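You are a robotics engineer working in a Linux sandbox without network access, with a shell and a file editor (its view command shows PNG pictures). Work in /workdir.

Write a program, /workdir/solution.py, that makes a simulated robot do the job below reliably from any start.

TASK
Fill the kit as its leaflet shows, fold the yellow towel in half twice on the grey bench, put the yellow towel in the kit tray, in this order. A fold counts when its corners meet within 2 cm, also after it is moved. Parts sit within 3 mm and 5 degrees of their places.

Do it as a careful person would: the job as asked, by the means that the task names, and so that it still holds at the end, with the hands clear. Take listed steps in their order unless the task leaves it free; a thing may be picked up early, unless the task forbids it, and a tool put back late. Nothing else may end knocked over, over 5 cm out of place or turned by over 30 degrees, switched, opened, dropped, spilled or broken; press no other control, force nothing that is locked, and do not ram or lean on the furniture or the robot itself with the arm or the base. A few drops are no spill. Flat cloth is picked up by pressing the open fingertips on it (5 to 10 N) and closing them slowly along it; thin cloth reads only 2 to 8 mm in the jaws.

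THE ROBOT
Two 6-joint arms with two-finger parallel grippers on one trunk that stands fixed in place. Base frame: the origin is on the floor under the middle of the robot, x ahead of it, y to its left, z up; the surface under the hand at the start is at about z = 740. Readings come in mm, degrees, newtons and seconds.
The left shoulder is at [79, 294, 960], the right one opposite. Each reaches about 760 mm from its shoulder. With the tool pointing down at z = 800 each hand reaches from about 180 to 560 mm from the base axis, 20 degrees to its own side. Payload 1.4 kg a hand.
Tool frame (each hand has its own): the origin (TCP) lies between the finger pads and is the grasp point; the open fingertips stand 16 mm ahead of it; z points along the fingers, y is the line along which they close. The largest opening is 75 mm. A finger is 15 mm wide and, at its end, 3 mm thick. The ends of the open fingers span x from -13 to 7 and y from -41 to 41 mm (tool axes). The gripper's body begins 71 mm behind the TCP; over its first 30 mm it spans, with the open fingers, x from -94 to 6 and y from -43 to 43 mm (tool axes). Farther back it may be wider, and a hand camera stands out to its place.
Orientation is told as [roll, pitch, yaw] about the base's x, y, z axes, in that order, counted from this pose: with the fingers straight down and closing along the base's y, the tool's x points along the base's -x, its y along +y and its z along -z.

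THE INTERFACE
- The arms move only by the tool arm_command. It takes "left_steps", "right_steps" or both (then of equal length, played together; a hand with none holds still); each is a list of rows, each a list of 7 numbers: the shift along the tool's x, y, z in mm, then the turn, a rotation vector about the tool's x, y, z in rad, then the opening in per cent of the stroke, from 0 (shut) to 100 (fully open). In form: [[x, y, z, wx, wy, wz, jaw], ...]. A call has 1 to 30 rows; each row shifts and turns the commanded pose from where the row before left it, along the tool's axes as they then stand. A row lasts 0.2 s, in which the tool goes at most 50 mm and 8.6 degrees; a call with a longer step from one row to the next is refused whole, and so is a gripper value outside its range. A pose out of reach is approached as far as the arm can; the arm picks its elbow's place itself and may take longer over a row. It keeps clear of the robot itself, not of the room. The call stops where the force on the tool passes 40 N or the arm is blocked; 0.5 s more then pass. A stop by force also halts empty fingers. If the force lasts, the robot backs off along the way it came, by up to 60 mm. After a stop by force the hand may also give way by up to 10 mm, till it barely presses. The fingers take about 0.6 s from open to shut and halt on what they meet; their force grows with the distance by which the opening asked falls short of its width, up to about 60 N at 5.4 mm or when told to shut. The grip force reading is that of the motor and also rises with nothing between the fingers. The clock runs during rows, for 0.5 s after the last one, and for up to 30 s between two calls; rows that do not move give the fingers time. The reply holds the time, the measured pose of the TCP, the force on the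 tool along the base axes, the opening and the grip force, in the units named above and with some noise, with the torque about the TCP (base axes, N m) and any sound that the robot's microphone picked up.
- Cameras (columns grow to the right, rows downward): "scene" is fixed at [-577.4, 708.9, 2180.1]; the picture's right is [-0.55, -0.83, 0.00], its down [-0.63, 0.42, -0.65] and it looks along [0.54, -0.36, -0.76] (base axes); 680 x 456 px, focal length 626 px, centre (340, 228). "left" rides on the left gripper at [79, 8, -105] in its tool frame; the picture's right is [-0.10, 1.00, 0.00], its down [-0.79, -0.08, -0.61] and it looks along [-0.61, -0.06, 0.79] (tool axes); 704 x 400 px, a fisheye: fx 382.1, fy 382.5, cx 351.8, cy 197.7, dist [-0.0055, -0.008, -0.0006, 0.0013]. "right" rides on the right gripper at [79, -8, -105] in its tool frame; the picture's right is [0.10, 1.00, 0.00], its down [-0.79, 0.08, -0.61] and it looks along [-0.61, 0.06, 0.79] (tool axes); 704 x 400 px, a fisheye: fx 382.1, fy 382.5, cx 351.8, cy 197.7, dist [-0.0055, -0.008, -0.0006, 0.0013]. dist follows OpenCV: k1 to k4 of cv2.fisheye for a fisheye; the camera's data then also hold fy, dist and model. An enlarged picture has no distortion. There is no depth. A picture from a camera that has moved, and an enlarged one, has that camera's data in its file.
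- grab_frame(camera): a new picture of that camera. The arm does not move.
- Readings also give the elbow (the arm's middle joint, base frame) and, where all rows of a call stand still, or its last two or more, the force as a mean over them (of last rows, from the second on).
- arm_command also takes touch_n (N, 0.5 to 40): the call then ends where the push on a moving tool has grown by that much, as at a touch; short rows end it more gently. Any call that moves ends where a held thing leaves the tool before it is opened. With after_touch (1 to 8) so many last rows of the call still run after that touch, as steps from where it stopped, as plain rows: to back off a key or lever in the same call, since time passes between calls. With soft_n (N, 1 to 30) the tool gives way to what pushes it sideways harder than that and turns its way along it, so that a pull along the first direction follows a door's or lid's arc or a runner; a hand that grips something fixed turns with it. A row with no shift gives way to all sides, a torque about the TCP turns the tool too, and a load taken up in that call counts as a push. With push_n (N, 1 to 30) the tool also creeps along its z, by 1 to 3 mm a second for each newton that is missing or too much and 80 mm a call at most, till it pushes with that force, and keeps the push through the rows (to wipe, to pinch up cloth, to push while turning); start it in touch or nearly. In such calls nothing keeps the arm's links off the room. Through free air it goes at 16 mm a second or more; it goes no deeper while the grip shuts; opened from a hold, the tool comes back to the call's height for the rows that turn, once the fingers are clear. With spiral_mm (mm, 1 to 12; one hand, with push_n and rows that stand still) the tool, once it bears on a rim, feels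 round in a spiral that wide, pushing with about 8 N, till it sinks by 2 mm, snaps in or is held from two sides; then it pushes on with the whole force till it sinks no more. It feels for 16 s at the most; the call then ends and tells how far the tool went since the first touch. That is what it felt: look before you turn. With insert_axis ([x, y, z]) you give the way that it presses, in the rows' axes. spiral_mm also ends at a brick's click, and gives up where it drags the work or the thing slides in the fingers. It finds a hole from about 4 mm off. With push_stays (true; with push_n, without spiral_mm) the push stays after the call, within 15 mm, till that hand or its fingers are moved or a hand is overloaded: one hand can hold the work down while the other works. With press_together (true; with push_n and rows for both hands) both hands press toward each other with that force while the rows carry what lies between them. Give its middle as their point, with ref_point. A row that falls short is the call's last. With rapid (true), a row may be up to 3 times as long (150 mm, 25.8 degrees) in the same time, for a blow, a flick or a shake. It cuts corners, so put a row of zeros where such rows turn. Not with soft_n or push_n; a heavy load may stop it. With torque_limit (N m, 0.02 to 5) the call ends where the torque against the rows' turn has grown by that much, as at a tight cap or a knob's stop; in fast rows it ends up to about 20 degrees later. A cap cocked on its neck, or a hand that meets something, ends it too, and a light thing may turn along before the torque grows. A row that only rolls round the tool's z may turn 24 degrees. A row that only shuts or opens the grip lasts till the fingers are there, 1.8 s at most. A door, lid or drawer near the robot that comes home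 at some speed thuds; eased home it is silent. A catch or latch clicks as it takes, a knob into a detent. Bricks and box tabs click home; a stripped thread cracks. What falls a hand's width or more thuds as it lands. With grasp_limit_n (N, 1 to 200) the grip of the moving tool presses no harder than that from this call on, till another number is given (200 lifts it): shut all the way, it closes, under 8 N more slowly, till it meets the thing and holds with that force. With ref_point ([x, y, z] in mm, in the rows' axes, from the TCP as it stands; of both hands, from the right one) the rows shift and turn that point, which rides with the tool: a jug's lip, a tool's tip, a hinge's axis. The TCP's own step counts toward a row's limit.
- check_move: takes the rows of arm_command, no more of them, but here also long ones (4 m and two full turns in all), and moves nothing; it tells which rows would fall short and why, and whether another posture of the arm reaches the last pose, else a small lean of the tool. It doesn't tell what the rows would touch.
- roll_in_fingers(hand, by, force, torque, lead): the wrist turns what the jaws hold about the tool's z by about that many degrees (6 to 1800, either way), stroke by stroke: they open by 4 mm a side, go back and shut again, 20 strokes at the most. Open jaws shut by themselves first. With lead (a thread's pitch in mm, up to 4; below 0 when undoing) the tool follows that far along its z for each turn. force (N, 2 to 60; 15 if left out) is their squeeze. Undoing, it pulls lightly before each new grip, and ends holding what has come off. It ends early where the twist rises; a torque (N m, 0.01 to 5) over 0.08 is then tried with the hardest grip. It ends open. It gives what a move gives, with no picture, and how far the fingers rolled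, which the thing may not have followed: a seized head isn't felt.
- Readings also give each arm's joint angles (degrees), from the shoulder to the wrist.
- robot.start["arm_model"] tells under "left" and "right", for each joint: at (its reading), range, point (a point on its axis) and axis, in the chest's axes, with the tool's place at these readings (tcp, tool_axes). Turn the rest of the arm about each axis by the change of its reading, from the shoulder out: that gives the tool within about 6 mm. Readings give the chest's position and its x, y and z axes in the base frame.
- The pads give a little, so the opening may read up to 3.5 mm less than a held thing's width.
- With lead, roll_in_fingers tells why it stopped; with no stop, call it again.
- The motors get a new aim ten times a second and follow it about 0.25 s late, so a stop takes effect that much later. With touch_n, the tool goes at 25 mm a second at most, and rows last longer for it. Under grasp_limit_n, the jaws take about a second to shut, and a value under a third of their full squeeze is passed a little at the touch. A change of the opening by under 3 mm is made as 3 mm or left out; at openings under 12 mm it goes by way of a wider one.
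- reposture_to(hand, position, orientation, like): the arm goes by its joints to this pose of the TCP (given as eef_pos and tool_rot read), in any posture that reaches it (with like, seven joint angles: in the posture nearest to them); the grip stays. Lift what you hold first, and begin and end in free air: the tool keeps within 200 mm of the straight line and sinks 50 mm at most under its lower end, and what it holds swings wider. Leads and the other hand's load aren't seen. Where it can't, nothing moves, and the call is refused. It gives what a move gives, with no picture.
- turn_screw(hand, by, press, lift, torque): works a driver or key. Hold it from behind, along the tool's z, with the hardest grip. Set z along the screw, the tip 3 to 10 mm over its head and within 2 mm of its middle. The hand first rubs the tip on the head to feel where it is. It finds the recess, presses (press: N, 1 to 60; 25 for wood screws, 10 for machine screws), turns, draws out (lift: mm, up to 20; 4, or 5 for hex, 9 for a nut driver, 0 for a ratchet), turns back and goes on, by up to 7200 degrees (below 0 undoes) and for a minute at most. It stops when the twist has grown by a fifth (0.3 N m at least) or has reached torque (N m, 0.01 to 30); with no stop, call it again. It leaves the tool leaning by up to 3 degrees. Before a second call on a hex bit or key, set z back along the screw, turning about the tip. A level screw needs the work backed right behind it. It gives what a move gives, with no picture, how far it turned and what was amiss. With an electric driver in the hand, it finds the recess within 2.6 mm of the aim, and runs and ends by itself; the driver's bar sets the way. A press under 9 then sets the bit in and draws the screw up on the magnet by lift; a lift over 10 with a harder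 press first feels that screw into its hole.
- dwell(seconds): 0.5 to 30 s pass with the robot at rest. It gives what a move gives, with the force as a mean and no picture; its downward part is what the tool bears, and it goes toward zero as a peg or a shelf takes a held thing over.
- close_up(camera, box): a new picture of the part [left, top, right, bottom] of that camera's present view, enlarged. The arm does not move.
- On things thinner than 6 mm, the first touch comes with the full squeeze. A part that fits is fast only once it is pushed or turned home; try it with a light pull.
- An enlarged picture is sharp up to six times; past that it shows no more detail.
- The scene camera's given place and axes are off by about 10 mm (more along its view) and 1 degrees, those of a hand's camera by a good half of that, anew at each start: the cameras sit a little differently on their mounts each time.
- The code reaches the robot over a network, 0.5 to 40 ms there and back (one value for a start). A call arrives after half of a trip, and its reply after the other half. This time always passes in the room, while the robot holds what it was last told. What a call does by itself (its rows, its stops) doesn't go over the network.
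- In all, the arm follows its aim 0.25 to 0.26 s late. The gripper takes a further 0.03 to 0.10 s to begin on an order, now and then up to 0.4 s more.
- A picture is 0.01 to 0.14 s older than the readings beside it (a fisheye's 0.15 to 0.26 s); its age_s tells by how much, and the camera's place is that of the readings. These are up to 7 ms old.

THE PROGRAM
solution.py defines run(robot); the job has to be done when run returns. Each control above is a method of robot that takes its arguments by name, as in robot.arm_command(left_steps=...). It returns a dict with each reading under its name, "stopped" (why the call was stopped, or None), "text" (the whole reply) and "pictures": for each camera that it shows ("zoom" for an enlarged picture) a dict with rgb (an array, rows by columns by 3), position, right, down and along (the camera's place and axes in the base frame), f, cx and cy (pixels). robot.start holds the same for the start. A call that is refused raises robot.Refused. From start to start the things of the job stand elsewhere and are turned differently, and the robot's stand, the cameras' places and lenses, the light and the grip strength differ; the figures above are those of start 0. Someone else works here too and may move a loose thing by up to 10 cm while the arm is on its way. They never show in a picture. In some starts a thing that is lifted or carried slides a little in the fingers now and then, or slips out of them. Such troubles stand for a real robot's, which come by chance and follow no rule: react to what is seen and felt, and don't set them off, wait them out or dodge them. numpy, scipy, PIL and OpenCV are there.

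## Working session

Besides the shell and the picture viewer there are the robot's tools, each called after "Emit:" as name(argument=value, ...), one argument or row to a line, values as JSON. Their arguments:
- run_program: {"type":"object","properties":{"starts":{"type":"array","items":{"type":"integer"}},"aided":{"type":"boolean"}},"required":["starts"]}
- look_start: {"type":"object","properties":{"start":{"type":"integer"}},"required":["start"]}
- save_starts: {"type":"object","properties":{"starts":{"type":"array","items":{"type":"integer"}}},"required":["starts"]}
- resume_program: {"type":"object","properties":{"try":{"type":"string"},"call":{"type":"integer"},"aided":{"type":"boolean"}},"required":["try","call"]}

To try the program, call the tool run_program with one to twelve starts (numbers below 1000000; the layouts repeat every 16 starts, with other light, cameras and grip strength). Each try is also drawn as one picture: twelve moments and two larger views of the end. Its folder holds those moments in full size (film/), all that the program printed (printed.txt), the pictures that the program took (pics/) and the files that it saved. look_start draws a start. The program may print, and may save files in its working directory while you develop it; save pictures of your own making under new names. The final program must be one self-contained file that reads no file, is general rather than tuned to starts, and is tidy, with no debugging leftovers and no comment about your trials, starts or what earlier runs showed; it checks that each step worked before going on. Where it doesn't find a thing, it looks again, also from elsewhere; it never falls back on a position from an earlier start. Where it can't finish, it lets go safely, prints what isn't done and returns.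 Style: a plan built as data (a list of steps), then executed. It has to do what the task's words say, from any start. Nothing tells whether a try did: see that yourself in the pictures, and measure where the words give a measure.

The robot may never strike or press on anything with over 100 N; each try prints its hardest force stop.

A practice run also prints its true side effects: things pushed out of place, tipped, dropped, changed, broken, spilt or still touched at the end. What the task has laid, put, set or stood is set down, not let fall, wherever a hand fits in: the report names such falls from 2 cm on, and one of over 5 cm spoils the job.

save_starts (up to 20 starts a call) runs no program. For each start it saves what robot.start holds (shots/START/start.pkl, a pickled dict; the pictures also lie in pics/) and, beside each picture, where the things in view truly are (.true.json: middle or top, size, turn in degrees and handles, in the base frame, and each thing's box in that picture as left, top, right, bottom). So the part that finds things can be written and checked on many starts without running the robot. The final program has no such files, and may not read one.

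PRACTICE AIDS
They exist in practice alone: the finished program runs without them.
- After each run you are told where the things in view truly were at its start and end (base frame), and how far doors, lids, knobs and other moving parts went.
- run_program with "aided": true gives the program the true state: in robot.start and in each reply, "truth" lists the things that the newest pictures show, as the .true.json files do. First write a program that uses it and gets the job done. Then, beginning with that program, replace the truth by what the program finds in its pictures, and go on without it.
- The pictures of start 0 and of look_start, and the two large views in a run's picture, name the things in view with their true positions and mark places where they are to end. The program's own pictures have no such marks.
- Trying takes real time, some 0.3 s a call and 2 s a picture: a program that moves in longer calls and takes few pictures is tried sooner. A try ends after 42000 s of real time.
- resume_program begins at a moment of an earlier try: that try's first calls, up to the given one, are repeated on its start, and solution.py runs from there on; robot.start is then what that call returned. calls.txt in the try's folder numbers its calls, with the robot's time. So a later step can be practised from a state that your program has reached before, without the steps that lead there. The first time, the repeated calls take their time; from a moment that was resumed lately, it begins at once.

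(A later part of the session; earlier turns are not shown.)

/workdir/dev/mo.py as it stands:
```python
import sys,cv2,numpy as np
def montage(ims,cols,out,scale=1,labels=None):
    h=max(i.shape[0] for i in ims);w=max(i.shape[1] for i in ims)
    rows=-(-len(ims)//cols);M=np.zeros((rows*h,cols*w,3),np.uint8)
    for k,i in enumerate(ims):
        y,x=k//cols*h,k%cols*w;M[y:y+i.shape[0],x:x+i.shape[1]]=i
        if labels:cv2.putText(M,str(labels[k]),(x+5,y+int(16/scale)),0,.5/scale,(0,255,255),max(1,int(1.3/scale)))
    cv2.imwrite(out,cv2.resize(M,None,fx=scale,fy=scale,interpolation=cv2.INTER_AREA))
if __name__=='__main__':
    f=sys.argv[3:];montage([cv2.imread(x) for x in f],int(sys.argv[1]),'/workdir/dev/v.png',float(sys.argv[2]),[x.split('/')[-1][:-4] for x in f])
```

View /workdir/dev/v.png

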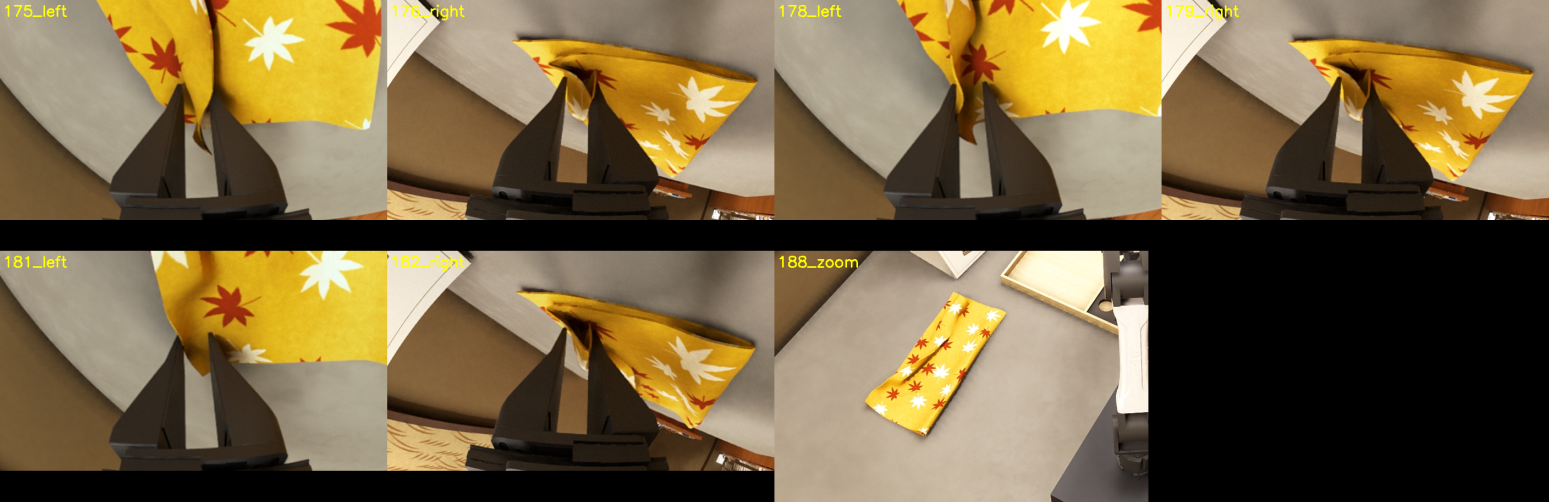

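```bash
cd /workdir && ls . dev runs && cat dev/lib0.py && cat dev/h1.py && cat dev/e4.py && cat rv.sh
```

```text
.:
dev
pics
runs
rv.sh
shots
solution.py
start0

dev:
cal.pkl
e1.py
e2.py
e3.py
e4.py
h1.py
lib0.py
m_left_0.png
m_left_12.png
m_left_4.png
m_left_8.png
m_right_0.png
m_right_12.png
m_right_4.png
m_right_8.png
m_scene_0.png
m_scene_12.png
m_scene_4.png
m_scene_8.png
mask_0_left.png
mask_0_right.png
mask_14_left.png
mask_14_right.png
mask_5_left.png
mask_5_right.png
mask_9_left.png
mask_9_right.png
mo.py
mont.py
pv.py
t1.py
t2.py
t3.py
t4.py
v.png
vis0.py

runs:
002_start1
003_start15
004_start0
004_start14
004_start5
004_start9
005_start12
006_start12
007_start12
008_start12
009_start12
010_start12
011_start12
012_start12
013_start12
014_start12
015_start12
016_start12
017_start12
018_start12
import numpy as np, cv2, pickle, time
from scipy.spatial.transform import Rotation as Rot
DOWN=np.diag([-1.,1.,-1.])
def rv(v): return Rot.from_rotvec(v).as_matrix()
def lg(R): return Rot.from_matrix(R).as_rotvec()
def rz(a): return rv([0,0,np.radians(a)])
def rpy(a): return Rot.from_euler('xyz',a,degrees=True).as_matrix()@DOWN
def tool(yaw,lean=0,toward=None):
    t=np.radians(yaw if toward is None else toward)
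    return rv(np.radians(lean)*np.array([np.sin(t),-np.cos(t),0]))@rz(yaw)@DOWN
J=[0,1,3,4,5,6]
class Kin:
    def __init__(s,m,chest):
        s.q0=np.radians(np.array(m['at'])[J]); s.lim=np.radians(np.array(m['range'])[J])
        s.pt=np.array(m['point'])[J]+chest; s.ax=np.array(m['axis'])[J]; s.ax/=np.linalg.norm(s.ax,axis=1)[:,None]
        s.p0=np.array(m['tcp'])+chest; s.R0=Rot.from_matrix(np.array(m['tool_axes']).T).as_matrix()
    def fk(s,q):
        R=np.eye(3);t=np.zeros(3);P=[];A=[]
        for i in range(6):
            P.append(R@s.pt[i]+t);A.append(R@s.ax[i])
            Ri=cv2.Rodrigues(s.ax[i]*(q[i]-s.q0[i]))[0]
            t=t+R@(s.pt[i]-Ri@s.pt[i]);R=R@Ri
        return R@s.p0+t,R@s.R0,np.array(P),np.array(A)
    def ik(s,p,R,q):
        q=q.copy()
        for _ in range(60):
            p1,R1,P,A=s.fk(q)
            e=np.r_[p-p1,200*lg(R@R1.T)]
            if np.linalg.norm(e)<.05:break
            Jm=np.vstack([np.cross(A,p1-P).T,200*A.T])
            d=np.linalg.solve(Jm.T@Jm+25*np.eye(6),Jm.T@e)
            q=np.clip(q+d*min(1,.4/abs(d).max()),s.lim[:,0],s.lim[:,1])
        return q,np.linalg.norm(e)
class Bot:
    def __init__(s,robot):
        s.r=robot;s.st=dict(robot.start);s.jaw={h:100. for h in('left','right')};s.log=[]
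    def upd(s,r):
        s.st.update({k:v for k,v in r.items() if k!='pictures'});return r
    def pose(s,h): return np.array(s.st[h+'_eef_pos'],float),rpy(s.st[h+'_tool_rot'])
    def rows(s,h,path,jaw=None):
        p,R=s.pose(h);out=[]
        if jaw is not None:s.jaw[h]=jaw
        for p1,R1 in path:
            out.append([*map(float,R.T@(p1-p)),*map(float,lg(R.T@R1)),float(s.jaw[h])]);p,R=p1,R1
        return out
    def go(s,step=40,jaw=None,hold=0,opt={},**T):
        W={}
        for h,t in T.items():
            t=t if isinstance(t,list) else [t]
            w=[s.pose(h)]
            for p,R in t:w.append((w[-1][0] if p is None else np.array(p,float),w[-1][1] if R is None else R))
            W[h]=w
        path={h:[] for h in W}
        for k in range(1,len(next(iter(W.values())))):
            n=max(max(1,int(np.ceil(np.linalg.norm(w[k][0]-w[k-1][0])/step)),int(np.ceil(np.linalg.norm(lg(w[k-1][1].T@w[k][1]))/.14))) for w in W.values())
            for h,w in W.items():
                d=lg(w[k-1][1].T@w[k][1])
                path[h]+=[(w[k-1][0]+(w[k][0]-w[k-1][0])*i/n,w[k-1][1]@rv(d*i/n)) for i in range(1,n+1)]
        rows={h:s.rows(h,path[h]+[path[h][-1]]*hold,jaw) for h in W}
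        N=len(next(iter(rows.values())))
        for i in range(0,N,30):
            r=s.upd(s.r.arm_command(**{h+'_steps':v[i:i+30] for h,v in rows.items()},**opt))
            if r['stopped']:print('stopped',r['stopped']);break
        return r
    def cmd(s,h,rows,**k):
        s.jaw[h]=rows[-1][6]
        return s.upd(s.r.arm_command(**{h+'_steps':[[float(x) for x in r] for r in rows]},**k))
    def look(s,h,box=None,tag=''):
        r=s.upd(s.r.grab_frame(camera=h) if box is None else s.r.close_up(camera=h,box=box))
        pic=r['pictures'][h if box is None else 'zoom']
        s.log.append(dict(cam=h,pic=pic,tag=tag,st={k:v for k,v in s.st.items() if k not in('pictures','text')}))
        return pic
    def truth(s,name,key='centre'):
        for t in s.st['truth']:
            if t['name']==name and key in t:return t
    def save(s): pickle.dump(s.log,open('log.pkl','wb'))
_print=print
def print(*a):
    with open('out.txt','a') as f:_print(*a,file=f)
np.set_printoptions(precision=1,suppress=True,linewidth=200)
def scene(b,c,r=300,tag=''):
    p=b.r.start['pictures'].get('scene') or getattr(b,'sc',None) or b.r.grab_frame(camera='scene')['pictures']['scene'];b.sc=p
    d=np.array(c)-p['position'];z=d@p['along'];u=p['cx']+p['f']*d@p['right']/z;v=p['cy']+p['f']*d@p['down']/z;k=p['f']*r/z
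    return b.look('scene',[int(max(0,u-k*1.3)),int(max(0,v-k)),int(min(680,u+k*1.3)),int(min(456,v+k))],tag)
def say(b,h,t=''):
    s=b.st;tw=b.truth('yellow towel')
    print(t,'t',s['clock'],s[h+'_eef_pos'],s[h+'_tool_rot'],'F',s[h+'_ft_force'],'w',s[h+'_width'],s[h+'_grip_force'],tw and np.array(tw['own_corners']).astype(int).tolist(),tw and tw['lies_open'],round(time.time()%1000))
def pinch(b,h,xy,R,jaw=50):
    b.go(jaw=jaw,**{h:[([*xy,850],R),([*xy,790],R)]});b.go(**{h:([*xy,775],R)});say(b,h,'above')
    r=b.go(step=5,opt=dict(touch_n=5),**{h:([*xy,735],R)});say(b,h,'touch')
    r=b.cmd(h,[[0]*6+[jaw]]*3+[[0]*6+[j] for j in np.linspace(jaw,0,8)]+[[0]*7],push_n=8);say(b,h,'shut')
def mk(robot):
    global b,C
    b=Bot(robot);C=lambda i:np.array(b.truth('yellow towel')['own_corners'][i])
    for h in b.jaw:b.jaw[h]=100.
def show(c=[430,330,740]):
    b.go(left=([260,-20,930],tool(-50)),hold=1);scene(b,c,270);say(b,'left','show')
def drag(p,yaw,way,jaw=50,h='left'):
    R=tool(yaw);pinch(b,h,p,R,jaw)
    b.go(left=[([p[0]+w[0],p[1]+w[1],758+w[2]],R) for w in way],step=25);say(b,h,'moved')
    b.cmd(h,[[0]*6+[50]]);b.go(left=(b.pose(h)[0]+[0,0,90],R));show()
SH={'left':np.array([60,300.]),'right':np.array([60,-300.])}
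def az(h,p): d=np.array(p[:2])-SH[h];return np.degrees(np.arctan2(d[1],d[0]))
def auto(h,p,yaw=None):
    r=np.linalg.norm(np.array(p[:2])-SH[h]);z=p[2]
    l=max(np.interp(r,[430,500,600,650,700,750],[0,12,32,42,62,82])+max(0,z-900)*.13,(z-960)*.2+(r-300)*.05,0)
    return tool(az(h,p) if yaw is None else yaw,min(l,88),az(h,p))
def P(h,p,yaw=None): return (p,auto(h,p,yaw))
def pinch(b,h,xy,R,jaw=50,push=8,end=1):
    b.go(jaw=jaw,**{h:[([*xy,850],R),([*xy,790],R)]});b.go(**{h:([*xy,775],R)})
    r=b.go(step=5,opt=dict(touch_n=5),**{h:([*xy,735],R)});say(b,h,'touch')
    r=b.cmd(h,[[0]*6+[jaw]]*3+[[0]*6+[j] for j in np.linspace(jaw,end,8)]+[[0]*6+[end]]*3,push_n=push);say(b,h,'shut')
    b.cmd(h,[[0,0,-10,0,0,0,end]]*2);say(b,h,'unload')
def inw(i,k=28):
    d=(np.array(b.truth('yellow towel')['centre'])-C(i))[:2];d/=np.linalg.norm(d);return C(i)[:2]+k*d,np.degrees(np.arctan2(d[1],d[0]))
def near(y,ref,per=180): return ref+(y-ref+per/2)%per-per/2
def init(robot):
    r=robot.dwell(seconds=.5);robot.start.update({k:v for k,v in r.items() if k!='pictures'});mk(robot)
def release(*hs):
    for h in hs:b.jaw[h]=40.
    b.go(hold=2,**{h:b.pose(h) for h in hs});b.go(**{h:(b.pose(h)[0]+[0,0,80],None) for h in hs})
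def epinch(e,n,depth=45,jaw=80,push=7,h='left',lean=0):
    # e edge point, n inward normal
    yaw=near(np.degrees(np.arctan2(n[1],n[0]))+90,az(h,e));R=tool(yaw,lean);xy=e+n*(depth-jaw*.375)
    b.go(jaw=jaw,**{h:[([*xy,850],R),([*xy,790],R)]});b.go(**{h:([*xy,775],R)})
    b.go(step=5,opt=dict(touch_n=5),**{h:([*xy,735],R)})
    b.cmd(h,[[0]*6+[jaw]]*4+[[0]*6+[j] for j in np.linspace(jaw,0,10)[1:]]+[[0]*7]*3,push_n=push);say(b,h,'shut');b.look(h,tag='p')
    b.cmd(h,[[0,0,-10,0,0,0,0]]*2);return xy,R
def arc(a,e,H,R,n=12,zend=772):
    t=np.linspace(0,1,n+1)[1:]
    return [([*(a+(e-a)*s),765+(zend-765)*s+H*min(1,2.3*s,2.6*(1-s))],R) for s in t]
def U(v):return np.array(v[:2])/np.linalg.norm(v[:2])
def slide(p,q,push=3,jaw=0,h='left',yaw=0,lean=0):
    R=tool(yaw,lean);b.go(jaw=jaw,**{h:[([*p,850],R),([*p,790],R)]});b.go(**{h:([*p,775],R)})
    b.go(step=5,opt=dict(touch_n=4),**{h:([*p,735],R)});say(b,h,'down')
    d=R.T@np.r_[q-p,0];n=int(np.linalg.norm(d)/12)+1
    b.cmd(h,[[0]*6+[jaw]]*3+[[*d/n,0,0,0,jaw]]*n,push_n=push);say(b,h,'slid')
    b.cmd(h,[[0,0,-20,0,0,0,jaw]]*4);say(b,h,'up')
def spin(p,q,y0,y1,push=4,jaw=100,h='left',lean=0):
    R=tool(y0,lean);b.go(jaw=jaw,**{h:[([*p,850],R),([*p,790],R)]});b.go(**{h:([*p,775],R)})
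    b.go(step=5,opt=dict(touch_n=4),**{h:([*p,735],R)});b.cmd(h,[[0]*6+[jaw]]*3,push_n=push)
    b.go(step=8,opt=dict(push_n=push),**{h:([*q,b.pose(h)[0][2]],tool(y1,lean))});b.cmd(h,[[0,0,-20,0,0,0,jaw]]*4);say(b,h,'spun')
def run(robot):
    init(robot);c=[480,260,740];A=['left','right']
    t=U(C(3)-C(0));n=np.array([t[1],-t[0],0])
    for h in A:b.jaw[h]=0.
    b.go(**{h:(b.pose(h)[0]*[1,1,0]+[0,0,763 if h=='left' else 770]-8*n,None) for h in A});say(b,'left','low')
    for h in A:b.jaw[h]=22.
    b.go(hold=3,**{h:b.pose(h) for h in A});say(b,'left','open');b.look('left');b.look('right')
    b.go(step=6,**{h:(b.pose(h)[0]+25*n,None) for h in A});say(b,'left','wipe');b.look('left');b.look('right')
    b.go(step=6,**{h:P(h,b.pose(h)[0]+25*n+[0,0,8],70) for h in A});say(b,'left','wipe');b.look('left');b.look('right')
    b.go(**{h:(b.pose(h)[0]+[-10,-15,80],None) for h in A})
    b.go(right=([300,-400,900],tool(0)));show(c)
#!/bin/bash
cd /workdir; d=$(ls -d runs/* | tail -1); echo $d $(tail -1 $d/calls.txt); grep -v 'stopped\|^touch' $d/out.txt
python3 dev/mo.py ${2:-3} ${3:-.7} $(ls $d/pics/*.png | grep -v 'scene\|/000_' | tail -$1)
```

```bash
cd /workdir && cat dev/vis0.py && cat dev/t3.py && cat dev/t2.py
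```

```text
import numpy as np, cv2, pickle, json
from scipy.spatial.transform import Rotation as Rot
from scipy.optimize import least_squares
from scipy import ndimage
def rv(v): return cv2.Rodrigues(np.asarray(v,float))[0]
def lg(R): return Rot.from_matrix(R).as_rotvec()
class Cam:
    def __init__(s,p):
        s.pos=np.array(p['position'],float);s.R=Rot.from_matrix(np.array([p['right'],p['down'],p['along']]).T).as_matrix()
        s.f=np.array([p['f'],p.get('fy',p['f'])]);s.c=np.array([p['cx'],p['cy']])-.5;s.k=p.get('dist') if p.get('model')=='fisheye' else None
        s.rgb=np.array(p['rgb']) if 'rgb' in p else None
    def pix(s,Q):
        if s.k is None:return Q[...,:2]/np.maximum(Q[...,2:],1e-3)*s.f+s.c
        r=np.hypot(Q[...,0],Q[...,1])+1e-9;t=np.arctan2(r,Q[...,2]);t2=t*t;k=s.k
        return Q[...,:2]*(t*(1+t2*(k[0]+t2*(k[1]+t2*(k[2]+t2*k[3]))))/r)[...,None]*s.f+s.c
    def proj(s,P): return s.pix((np.asarray(P,float)-s.pos)@s.R)
    def ray(s,uv):
        m=(np.asarray(uv,float)-s.c)/s.f
        if s.k is None:d=np.concatenate([m,np.ones_like(m[...,:1])],-1);return d/np.linalg.norm(d,axis=-1,keepdims=True)
        td=np.linalg.norm(m,axis=-1,keepdims=True)+1e-9;t=td;k=s.k
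        for _ in range(6):t2=t*t;t=td/(1+t2*(k[0]+t2*(k[1]+t2*(k[2]+t2*k[3]))))
        return np.concatenate([m/td*np.sin(t),np.cos(t)],-1)
    def onto(s,uv,z):
        d=s.ray(uv)@s.R.T;return s.pos+d*((z-s.pos[2])/d[...,2:])
    def top(s,x0,x1,y0,y1,z,res=1):
        X,Y=np.meshgrid(np.arange(x1,x0,-res),np.arange(y1,y0,-res),indexing='ij')
        uv=s.proj(np.stack([X,Y,np.full(X.shape,z)],-1)).astype(np.float32)
        return cv2.remap(s.rgb,uv[...,0],uv[...,1],cv2.INTER_LINEAR)
def load(f):
    p=json.load(open(f[:-4]+'.json'));p['rgb']=cv2.imread(f)[...,::-1];return Cam(p)
G=dict(sx=-136.,sp=52.,sh=15.,cx=-85.,cp=64.,cr=18.,fz=17.,dv=-58.,rim=26.,fl=5.)
def seg(a,b,n,step=6):
    a,b=np.array(a,float),np.array(b,float);k=max(2,int(np.linalg.norm(b-a)/step));t=(np.arange(k)+.5)/k
    return np.c_[a+t[:,None]*(b-a),np.tile(n,(k,1))]
def tray_edges(eye,g=G,g0=G):
    # rows: point, direction of the bright side
    z=g['rim'];E=[]
    for s in(-1,1):
        E+=[seg([-164,s*114,z],[164,s*114,z],[0,-s,0]),seg([s*166,-112,z],[s*166,112,z],[-s,0,0]),seg([-158,s*108,z],[-60,s*108,z],[0,s,0])]
        if (108-s*eye[1])/eye[2]>.25:E.append(seg([-45,s*108,z],[155,s*108,z],[0,s,0]))
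    E+=[seg([-160,-106,z],[-160,106,z],[-1,0,0]),seg([g['dv'],-106,z],[g['dv'],106,z],[1,0,0])]
    if (160-eye[0])/eye[2]>.25:E.append(seg([160,-104,z],[160,104,z],[1,0,0]))
    a=np.arange(20)*np.pi/10;circ=np.c_[np.cos(a),np.sin(a)]
    t=np.linspace(-.75,.75,5);sq=np.vstack([np.outer(t,[-n[1],n[0]])+n for n in([1,0],[0,1],[-1,0],[0,-1])]);sqn=np.where(abs(sq)==1,sq,0)
    for k in range(7):
        def geo(g):return (np.array([g['cx'],(1-k)*g['cp']]),g['cr']) if k<3 else (np.array([g['sx'],(4.5-k)*g['sp']]),g['sh'])
        (c,r),(c0,r0)=geo(g),geo(g0);u,n=(circ,circ) if k<3 else (sq,sqn)
        for a,b in(('fz','fl'),('fl','fz')):
            p=c0+r0*u;o=p+(eye[:2]-p)*(g0[b]-g0[a])/(eye[2]-g0[a])-c0
            w=p+(eye[:2]-p)*(26-g0[a])/(eye[2]-g0[a])
            ok=(np.linalg.norm(o,2 if k<3 else np.inf,axis=1)<r0-.3)&(w[:,0]>-158)&(w[:,0]<-60)&(abs(w[:,1])<106)
            E.append(np.c_[c+r*u,np.full(20,g[a]),-n,np.zeros(20)][ok])
    return np.vstack(E)
def normals(c,E):
    uv=c.proj(E[:,:3]);t=c.proj(E[:,:3]+np.cross(E[:,3:],[0,0,.5]))-uv;n=np.c_[-t[:,1],t[:,0]];n/=np.linalg.norm(n,axis=1)[:,None]+1e-12
    return uv,n*np.sign(np.sum(n*(c.proj(E[:,:3]+.5*E[:,3:])-uv),1))[:,None]
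def samp(im,uv,border=0):
    uv=uv.astype(np.float32);return cv2.remap(im,uv[...,0],uv[...,1],cv2.INTER_LINEAR,borderValue=border)
def search(gray,free,uv,n,reach):
    s=np.arange(-reach-1,reach+1.01,.5);P=uv[:,None]+s[None,:,None]*n[:,None]
    v=samp(gray,P);g=v[:,2:]-v[:,:-2];s=s[1:-1]
    i=np.argmax((g*np.exp(-.5*(s/reach)**2))[:,1:-1],1)+1;k=np.arange(len(i))
    w=np.clip(g-.4*g[k,i][:,None],0,None)*(abs(s-s[i][:,None])<2.1)
    d=(w*s).sum(1)/(w.sum(1)+1e-9);vis=samp(free,P).min(1)>.99
    return d,vis&(g[k,i]>6),vis
def fit(c,gray,free,reaches=(10,7,4,3,2,2)):
    for reach in reaches:
        E=tray_edges(c.pos);uv,n=normals(c,E);d,ok,vis=search(gray,free,uv,n,reach)
        if ok.sum()<30:return 0,0,None
        P,n,tg=E[ok,:3],n[ok],uv[ok]+n[ok]*d[ok,None]
        for it in range(4):
            Q=(P-c.pos)@c.R;u0=c.pix(Q);r=((tg-u0)*n).sum(1)
            Jq=np.stack([((c.pix(Q+e*.1)-u0)*n).sum(1)/.1 for e in np.eye(3)],1)
            Jm=np.c_[-Jq,np.cross(Jq,Q)];w=1/(1+(r/(.25*reach))**2)
            x=np.linalg.solve(Jm.T@(Jm*w[:,None])+np.diag([1e-2]*3+[1e3]*3),Jm.T@(w*r))
            c.pos=c.pos+c.R@x[:3];c.R=c.R@rv(x[3:])
    good=(abs(r)<.8).sum()
    return good,vis.sum(),(ok,n,tg,abs(r)<.8)
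from vis0 import *
from lib0 import Kin,J,rpy
np.set_printoptions(precision=2,suppress=True,linewidth=200)
D=pickle.load(open('cal.pkl','rb'))
for s in(0,5,9,14):
    S=pickle.load(open(f'../shots/{s}/start.pkl','rb'))
    for h in('left','right'):
        K=Kin(S['arm_model'][h],np.array(S['chest position']));A=[];B=[];Qs=[]
        for d in D:
            if d['s']!=s or d['h']!=h:continue
            q=np.radians(np.array(d['st'][h+'_joint angles'])[J]);p,R,P,Ax=K.fk(q);n,c=d['n'],d['c']
            e=np.r_[c.pos+d['o']-n.pos,lg(c.R@n.R.T)]
            Jq=np.vstack([np.cross(Ax,n.pos-P).T,Ax.T]);Jm=np.kron(np.eye(2),R)
            ms=[(P[1]+P[2])/2,(P[2]+P[3])/2,(P[3]+P[5])/2,(P[5]*2+p)/3];m=[1.3,1,.8,.7]
            tq=np.array([sum(m[k]*9.81e-3*np.cross(ms[k]-P[j],[0,0,-1])@Ax[j] for k in range(min(3,max(0,j-1)),4)) for j in range(6)])
            Jb=np.vstack([np.c_[np.eye(3),np.cross(np.eye(3)[:2],n.pos-P[0]).T],np.c_[np.zeros((3,3)),np.eye(3)[:,:2]]])
            l=p-n.pos;W=np.eye(6);W[:3,3:]=np.cross(np.eye(3),l).T;W[3:]*=57.3*3
            A.append(W@np.c_[Jq/57.3,Jm/np.r_[1,1,1,[57.3]*3],(Jq*tq)[:,1:5]/57.3,Jb/np.r_[1,1,1,57.3,57.3]]);B.append(W@e);Qs.append(np.r_[p-d['st'][h+'_eef_pos']])
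        A=np.vstack(A);B=np.hstack(B);u=np.r_[1,1,1,3,3,3]
        print(s,h,'fk',np.abs(Qs).max(0),'raw mean',B.reshape(-1,6).mean(0)/u,'sd',B.reshape(-1,6).std(0)/u)
        for n in(12,16,21):
            x=np.linalg.solve(A[:,:n].T@A[:,:n]+np.eye(n)*.05,A[:,:n].T@B);r=(B-A[:,:n]@x).reshape(-1,6)
            print('   ',n,'rms',np.sqrt((r**2).mean(0))/u,'dq',x[:6],'m',x[6:12].round(1),x[12:].round(1))
from vis0 import *
import sys
np.set_printoptions(precision=2,suppress=True,linewidth=200)
out=[]
for s in(0,5,9,14):
    L=[l for l in pickle.load(open(f'../runs/004_start{s}/log.pkl','rb')) if l['tag']=='cal']
    tr=[t for t in L[0]['st']['truth'] if t['name']=='kit tray' and 'centre' in t][0];o=np.array([*tr['centre'][:2],740])
    for h in('left','right'):
        LL=[l for l in L if l['cam']==h]
        st=np.array([l['pic']['rgb'].max(2) for l in LL]);m=(np.percentile(st,92,axis=0)<110)|(np.percentile(st,60,axis=0)<50);m[:130]=0
        cv2.imwrite(f'mask_{s}_{h}.png',np.percentile(st,85,axis=0).astype(np.uint8))
        free=1-cv2.dilate(m.astype(np.float32),np.ones((5,5)))
        prev=[np.zeros(3)];rng=np.random.default_rng(0);res=[]
        for l in LL:
            gray=cv2.GaussianBlur(l['pic']['rgb'][...,:2].mean(2).astype(np.float32),(0,0),.7);best=(0,1)
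            for k in range(60):
                c=Cam(l['pic']);c.pos-=o;R0=c.R.copy();c.R=c.R@rv(np.median(prev,0)+rng.normal(0,.025,3)*(k>0))
                g,v,obs=fit(c,gray,free,(16,10,7,4,3,2,2))
                if g>best[0]:best=(g,v,obs,c)
                if g>.8*v and g>150:break
            res.append(f'{best[0]}/{best[1]}')
            if best[0]>.7*best[1] and best[0]>150:
                c=best[3];c.rgb=None;prev.append(.5*lg(R0.T@c.R));n=Cam(l['pic']);n.rgb=None
                out.append(dict(s=s,h=h,o=o,c=c,n=n,obs=best[2],st=l['st']))
        print(s,h,*res)
pickle.dump(out,open('cal.pkl','wb'))
# geometry refinement
keys=list(G);H=np.zeros((len(keys),)*2);b=np.zeros(len(keys))
for d in out:
    c=d['c'];ok,n,tg,good=d['obs'];E=tray_edges(c.pos)
    if len(E)!=len(ok):continue
    P=E[ok,:3];Q=(P-c.pos)@c.R;u0=c.pix(Q);r=((tg-u0)*n).sum(1)[good]
    Jq=np.stack([((c.pix(Q+e*.1)-u0)*n).sum(1)/.1 for e in np.eye(3)],1);Jm=np.c_[-Jq,np.cross(Jq,Q),np.ones(len(Q))][good]
    Jg=np.stack([((c.proj(tray_edges(c.pos,{**G,k:G[k]+.1})[ok,:3])-u0)*n).sum(1)/.1 for k in keys],1)[good]
    Jg=Jg-Jm@np.linalg.lstsq(Jm,Jg,rcond=None)[0];H+=Jg.T@Jg;b+=Jg.T@r
print({k:round(G[k]+x,2) for k,x in zip(keys,np.linalg.solve(H,b))},r.std())
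```

View /workdir/start0/pics/000_scene.png

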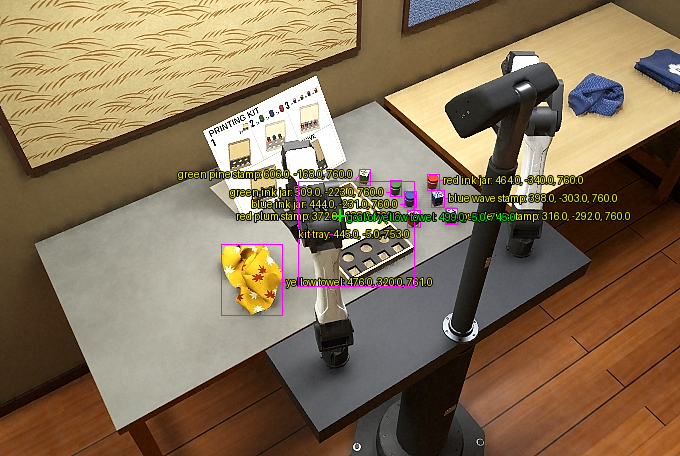

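```bash
cd /workdir && cat dev/mo.py && ./rv.sh 9 3 .7 && cat shots/12/pics/000_scene.true.json | head -c 3500; ls runs/003_start15/pics
```

```text
import sys,cv2,numpy as np
def montage(ims,cols,out,scale=1,labels=None):
    h=max(i.shape[0] for i in ims);w=max(i.shape[1] for i in ims)
    rows=-(-len(ims)//cols);M=np.zeros((rows*h,cols*w,3),np.uint8)
    for k,i in enumerate(ims):
        y,x=k//cols*h,k%cols*w;M[y:y+i.shape[0],x:x+i.shape[1]]=i
        if labels:cv2.putText(M,str(labels[k]),(x+5,y+int(16/scale)),0,.5/scale,(0,255,255),max(1,int(1.3/scale)))
    cv2.imwrite(out,cv2.resize(M,None,fx=scale,fy=scale,interpolation=cv2.INTER_AREA))
if __name__=='__main__':
    f=sys.argv[3:];montage([cv2.imread(x) for x in f],int(sys.argv[1]),'/workdir/dev/v.png',float(sys.argv[2]),[x.split('/')[-1][:-4] for x in f])
runs/018_start12 151 232.3 s close_up
low t 218.8 [574.8, 382.9, 761.2] [-14.8, -8.7, 71.0] F [2.6, 0.5, 0.5] w 2.6 48.7 [[590, 83, 748], [548, 109, 746], [586, 413, 755], [607, 407, 752]] 0.45 147
open t 220.3 [574.2, 383.1, 760.6] [-14.9, -8.7, 71.0] F [0.6, -0.3, 0.7] w 16.5 0.1 [[591, 81, 745], [541, 107, 744], [574, 416, 775], [605, 408, 752]] 0.46 150
wipe t 221.9 [598.7, 381.9, 763.7] [-15.1, -8.6, 70.9] F [-1.7, 0.0, 1.0] w 16.5 0.1 [[611, 81, 744], [560, 104, 744], [604, 413, 772], [609, 408, 751]] 0.47 156
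wipe t 223.4 [621.8, 381.4, 764.8] [-22.3, -11.8, 72.2] F [0.7, -0.3, -0.3] w 16.5 0.0 [[641, 87, 744], [588, 103, 744], [632, 413, 756], [616, 414, 742]] 0.47 161
show t 232.2 [262.7, -22.7, 929.1] [0.6, -0.3, -49.6] F [-0.3, 0.8, -0.4] w 16.5 0.1 [[640, 87, 745], [589, 98, 745], [630, 413, 760], [615, 414, 745]] 0.47 170
{"time_s": 0.0, "things": [{"name": "red plum stamp", "centre": [544.0, -384.0, 760.0], "size": [28.0, 28.0, 40.0], "yaw": -145.0, "tilt": 0, "foot_top_z": [740.0, 780.0], "box": [327, 140, 337, 155]}, {"name": "blue wave stamp", "centre": [236.0, -366.0, 760.0], "size": [28.0, 28.0, 40.0], "yaw": -152.0, "tilt": 0, "foot_top_z": [740.0, 780.0], "box": [410, 177, 420, 191]}, {"name": "green pine stamp", "centre": [437.0, -390.0, 760.0], "size": [28.0, 28.0, 40.0], "yaw": 10.0, "tilt": 0, "foot_top_z": [740.0, 780.0], "box": [356, 149, 367, 165]}, {"name": "purple iris stamp", "centre": [486.0, -334.0, 760.0], "size": [28.0, 28.0, 40.0], "yaw": -20.0, "tilt": 0, "foot_top_z": [740.0, 780.0], "box": [334, 154, 346, 171]}, {"name": "red ink jar", "centre": [313.0, -261.0, 760.0], "size": [34.0, 34.0, 40.0], "yaw": 162.0, "tilt": 0, "foot_top_z": [740.0, 780.0], "box": [372, 190, 383, 206]}, {"name": "blue ink jar", "centre": [334.0, -370.0, 760.0], "size": [34.0, 34.0, 40.0], "yaw": -70.0, "tilt": 0, "foot_top_z": [740.0, 780.0], "box": [382, 164, 393, 180]}, {"name": "green ink jar", "centre": [480.0, -277.0, 760.0], "size": [34.0, 34.0, 40.0], "yaw": 2.0, "tilt": 0, "foot_top_z": [740.0, 780.0], "box": [327, 167, 338, 183]}, {"name": "yellow towel", "centre": [368.0, 324.0, 759.0], "corners": [[251.0, 345.0, 745.0], [380.0, 239.0, 746.0], [466.0, 339.0, 741.0], [275.0, 432.0, 741.0]], "top_z": 796.0, "own_corners": [[394.0, 341.0, 741.0], [380.0, 239.0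, 746.0], [397.0, 271.0, 793.0], [275.0, 432.0, 741.0]], "lies_open": 0.26, "box": [224, 309, 292, 394]}, {"name": "grey bench", "top": [535.0, 80.0, 740.0], "size": [1240.0, 680.0], "yaw": 90.0}, {"name": "kit tray", "top": [449.0, -105.0, 745.0], "size": [216.0, 212.0], "yaw": 90.0}, {"name": "kit tray", "centre": [395.0, -105.0, 753.0], "size": [228.0, 332.0, 26.0], "yaw": -90.0, "tilt": 0, "foot_top_z": [740.0, 766.0], "box": [262, 189, 396, 268]}]}000_left.json
000_left.png
000_right.json
000_right.png
000_scene.json
000_scene.png
001_zoom.json
001_zoom.png
002_zoom.json
002_zoom.png
003_zoom.json
003_zoom.png
013_right.json
013_right.png
014_zoom.json
014_zoom.png
```

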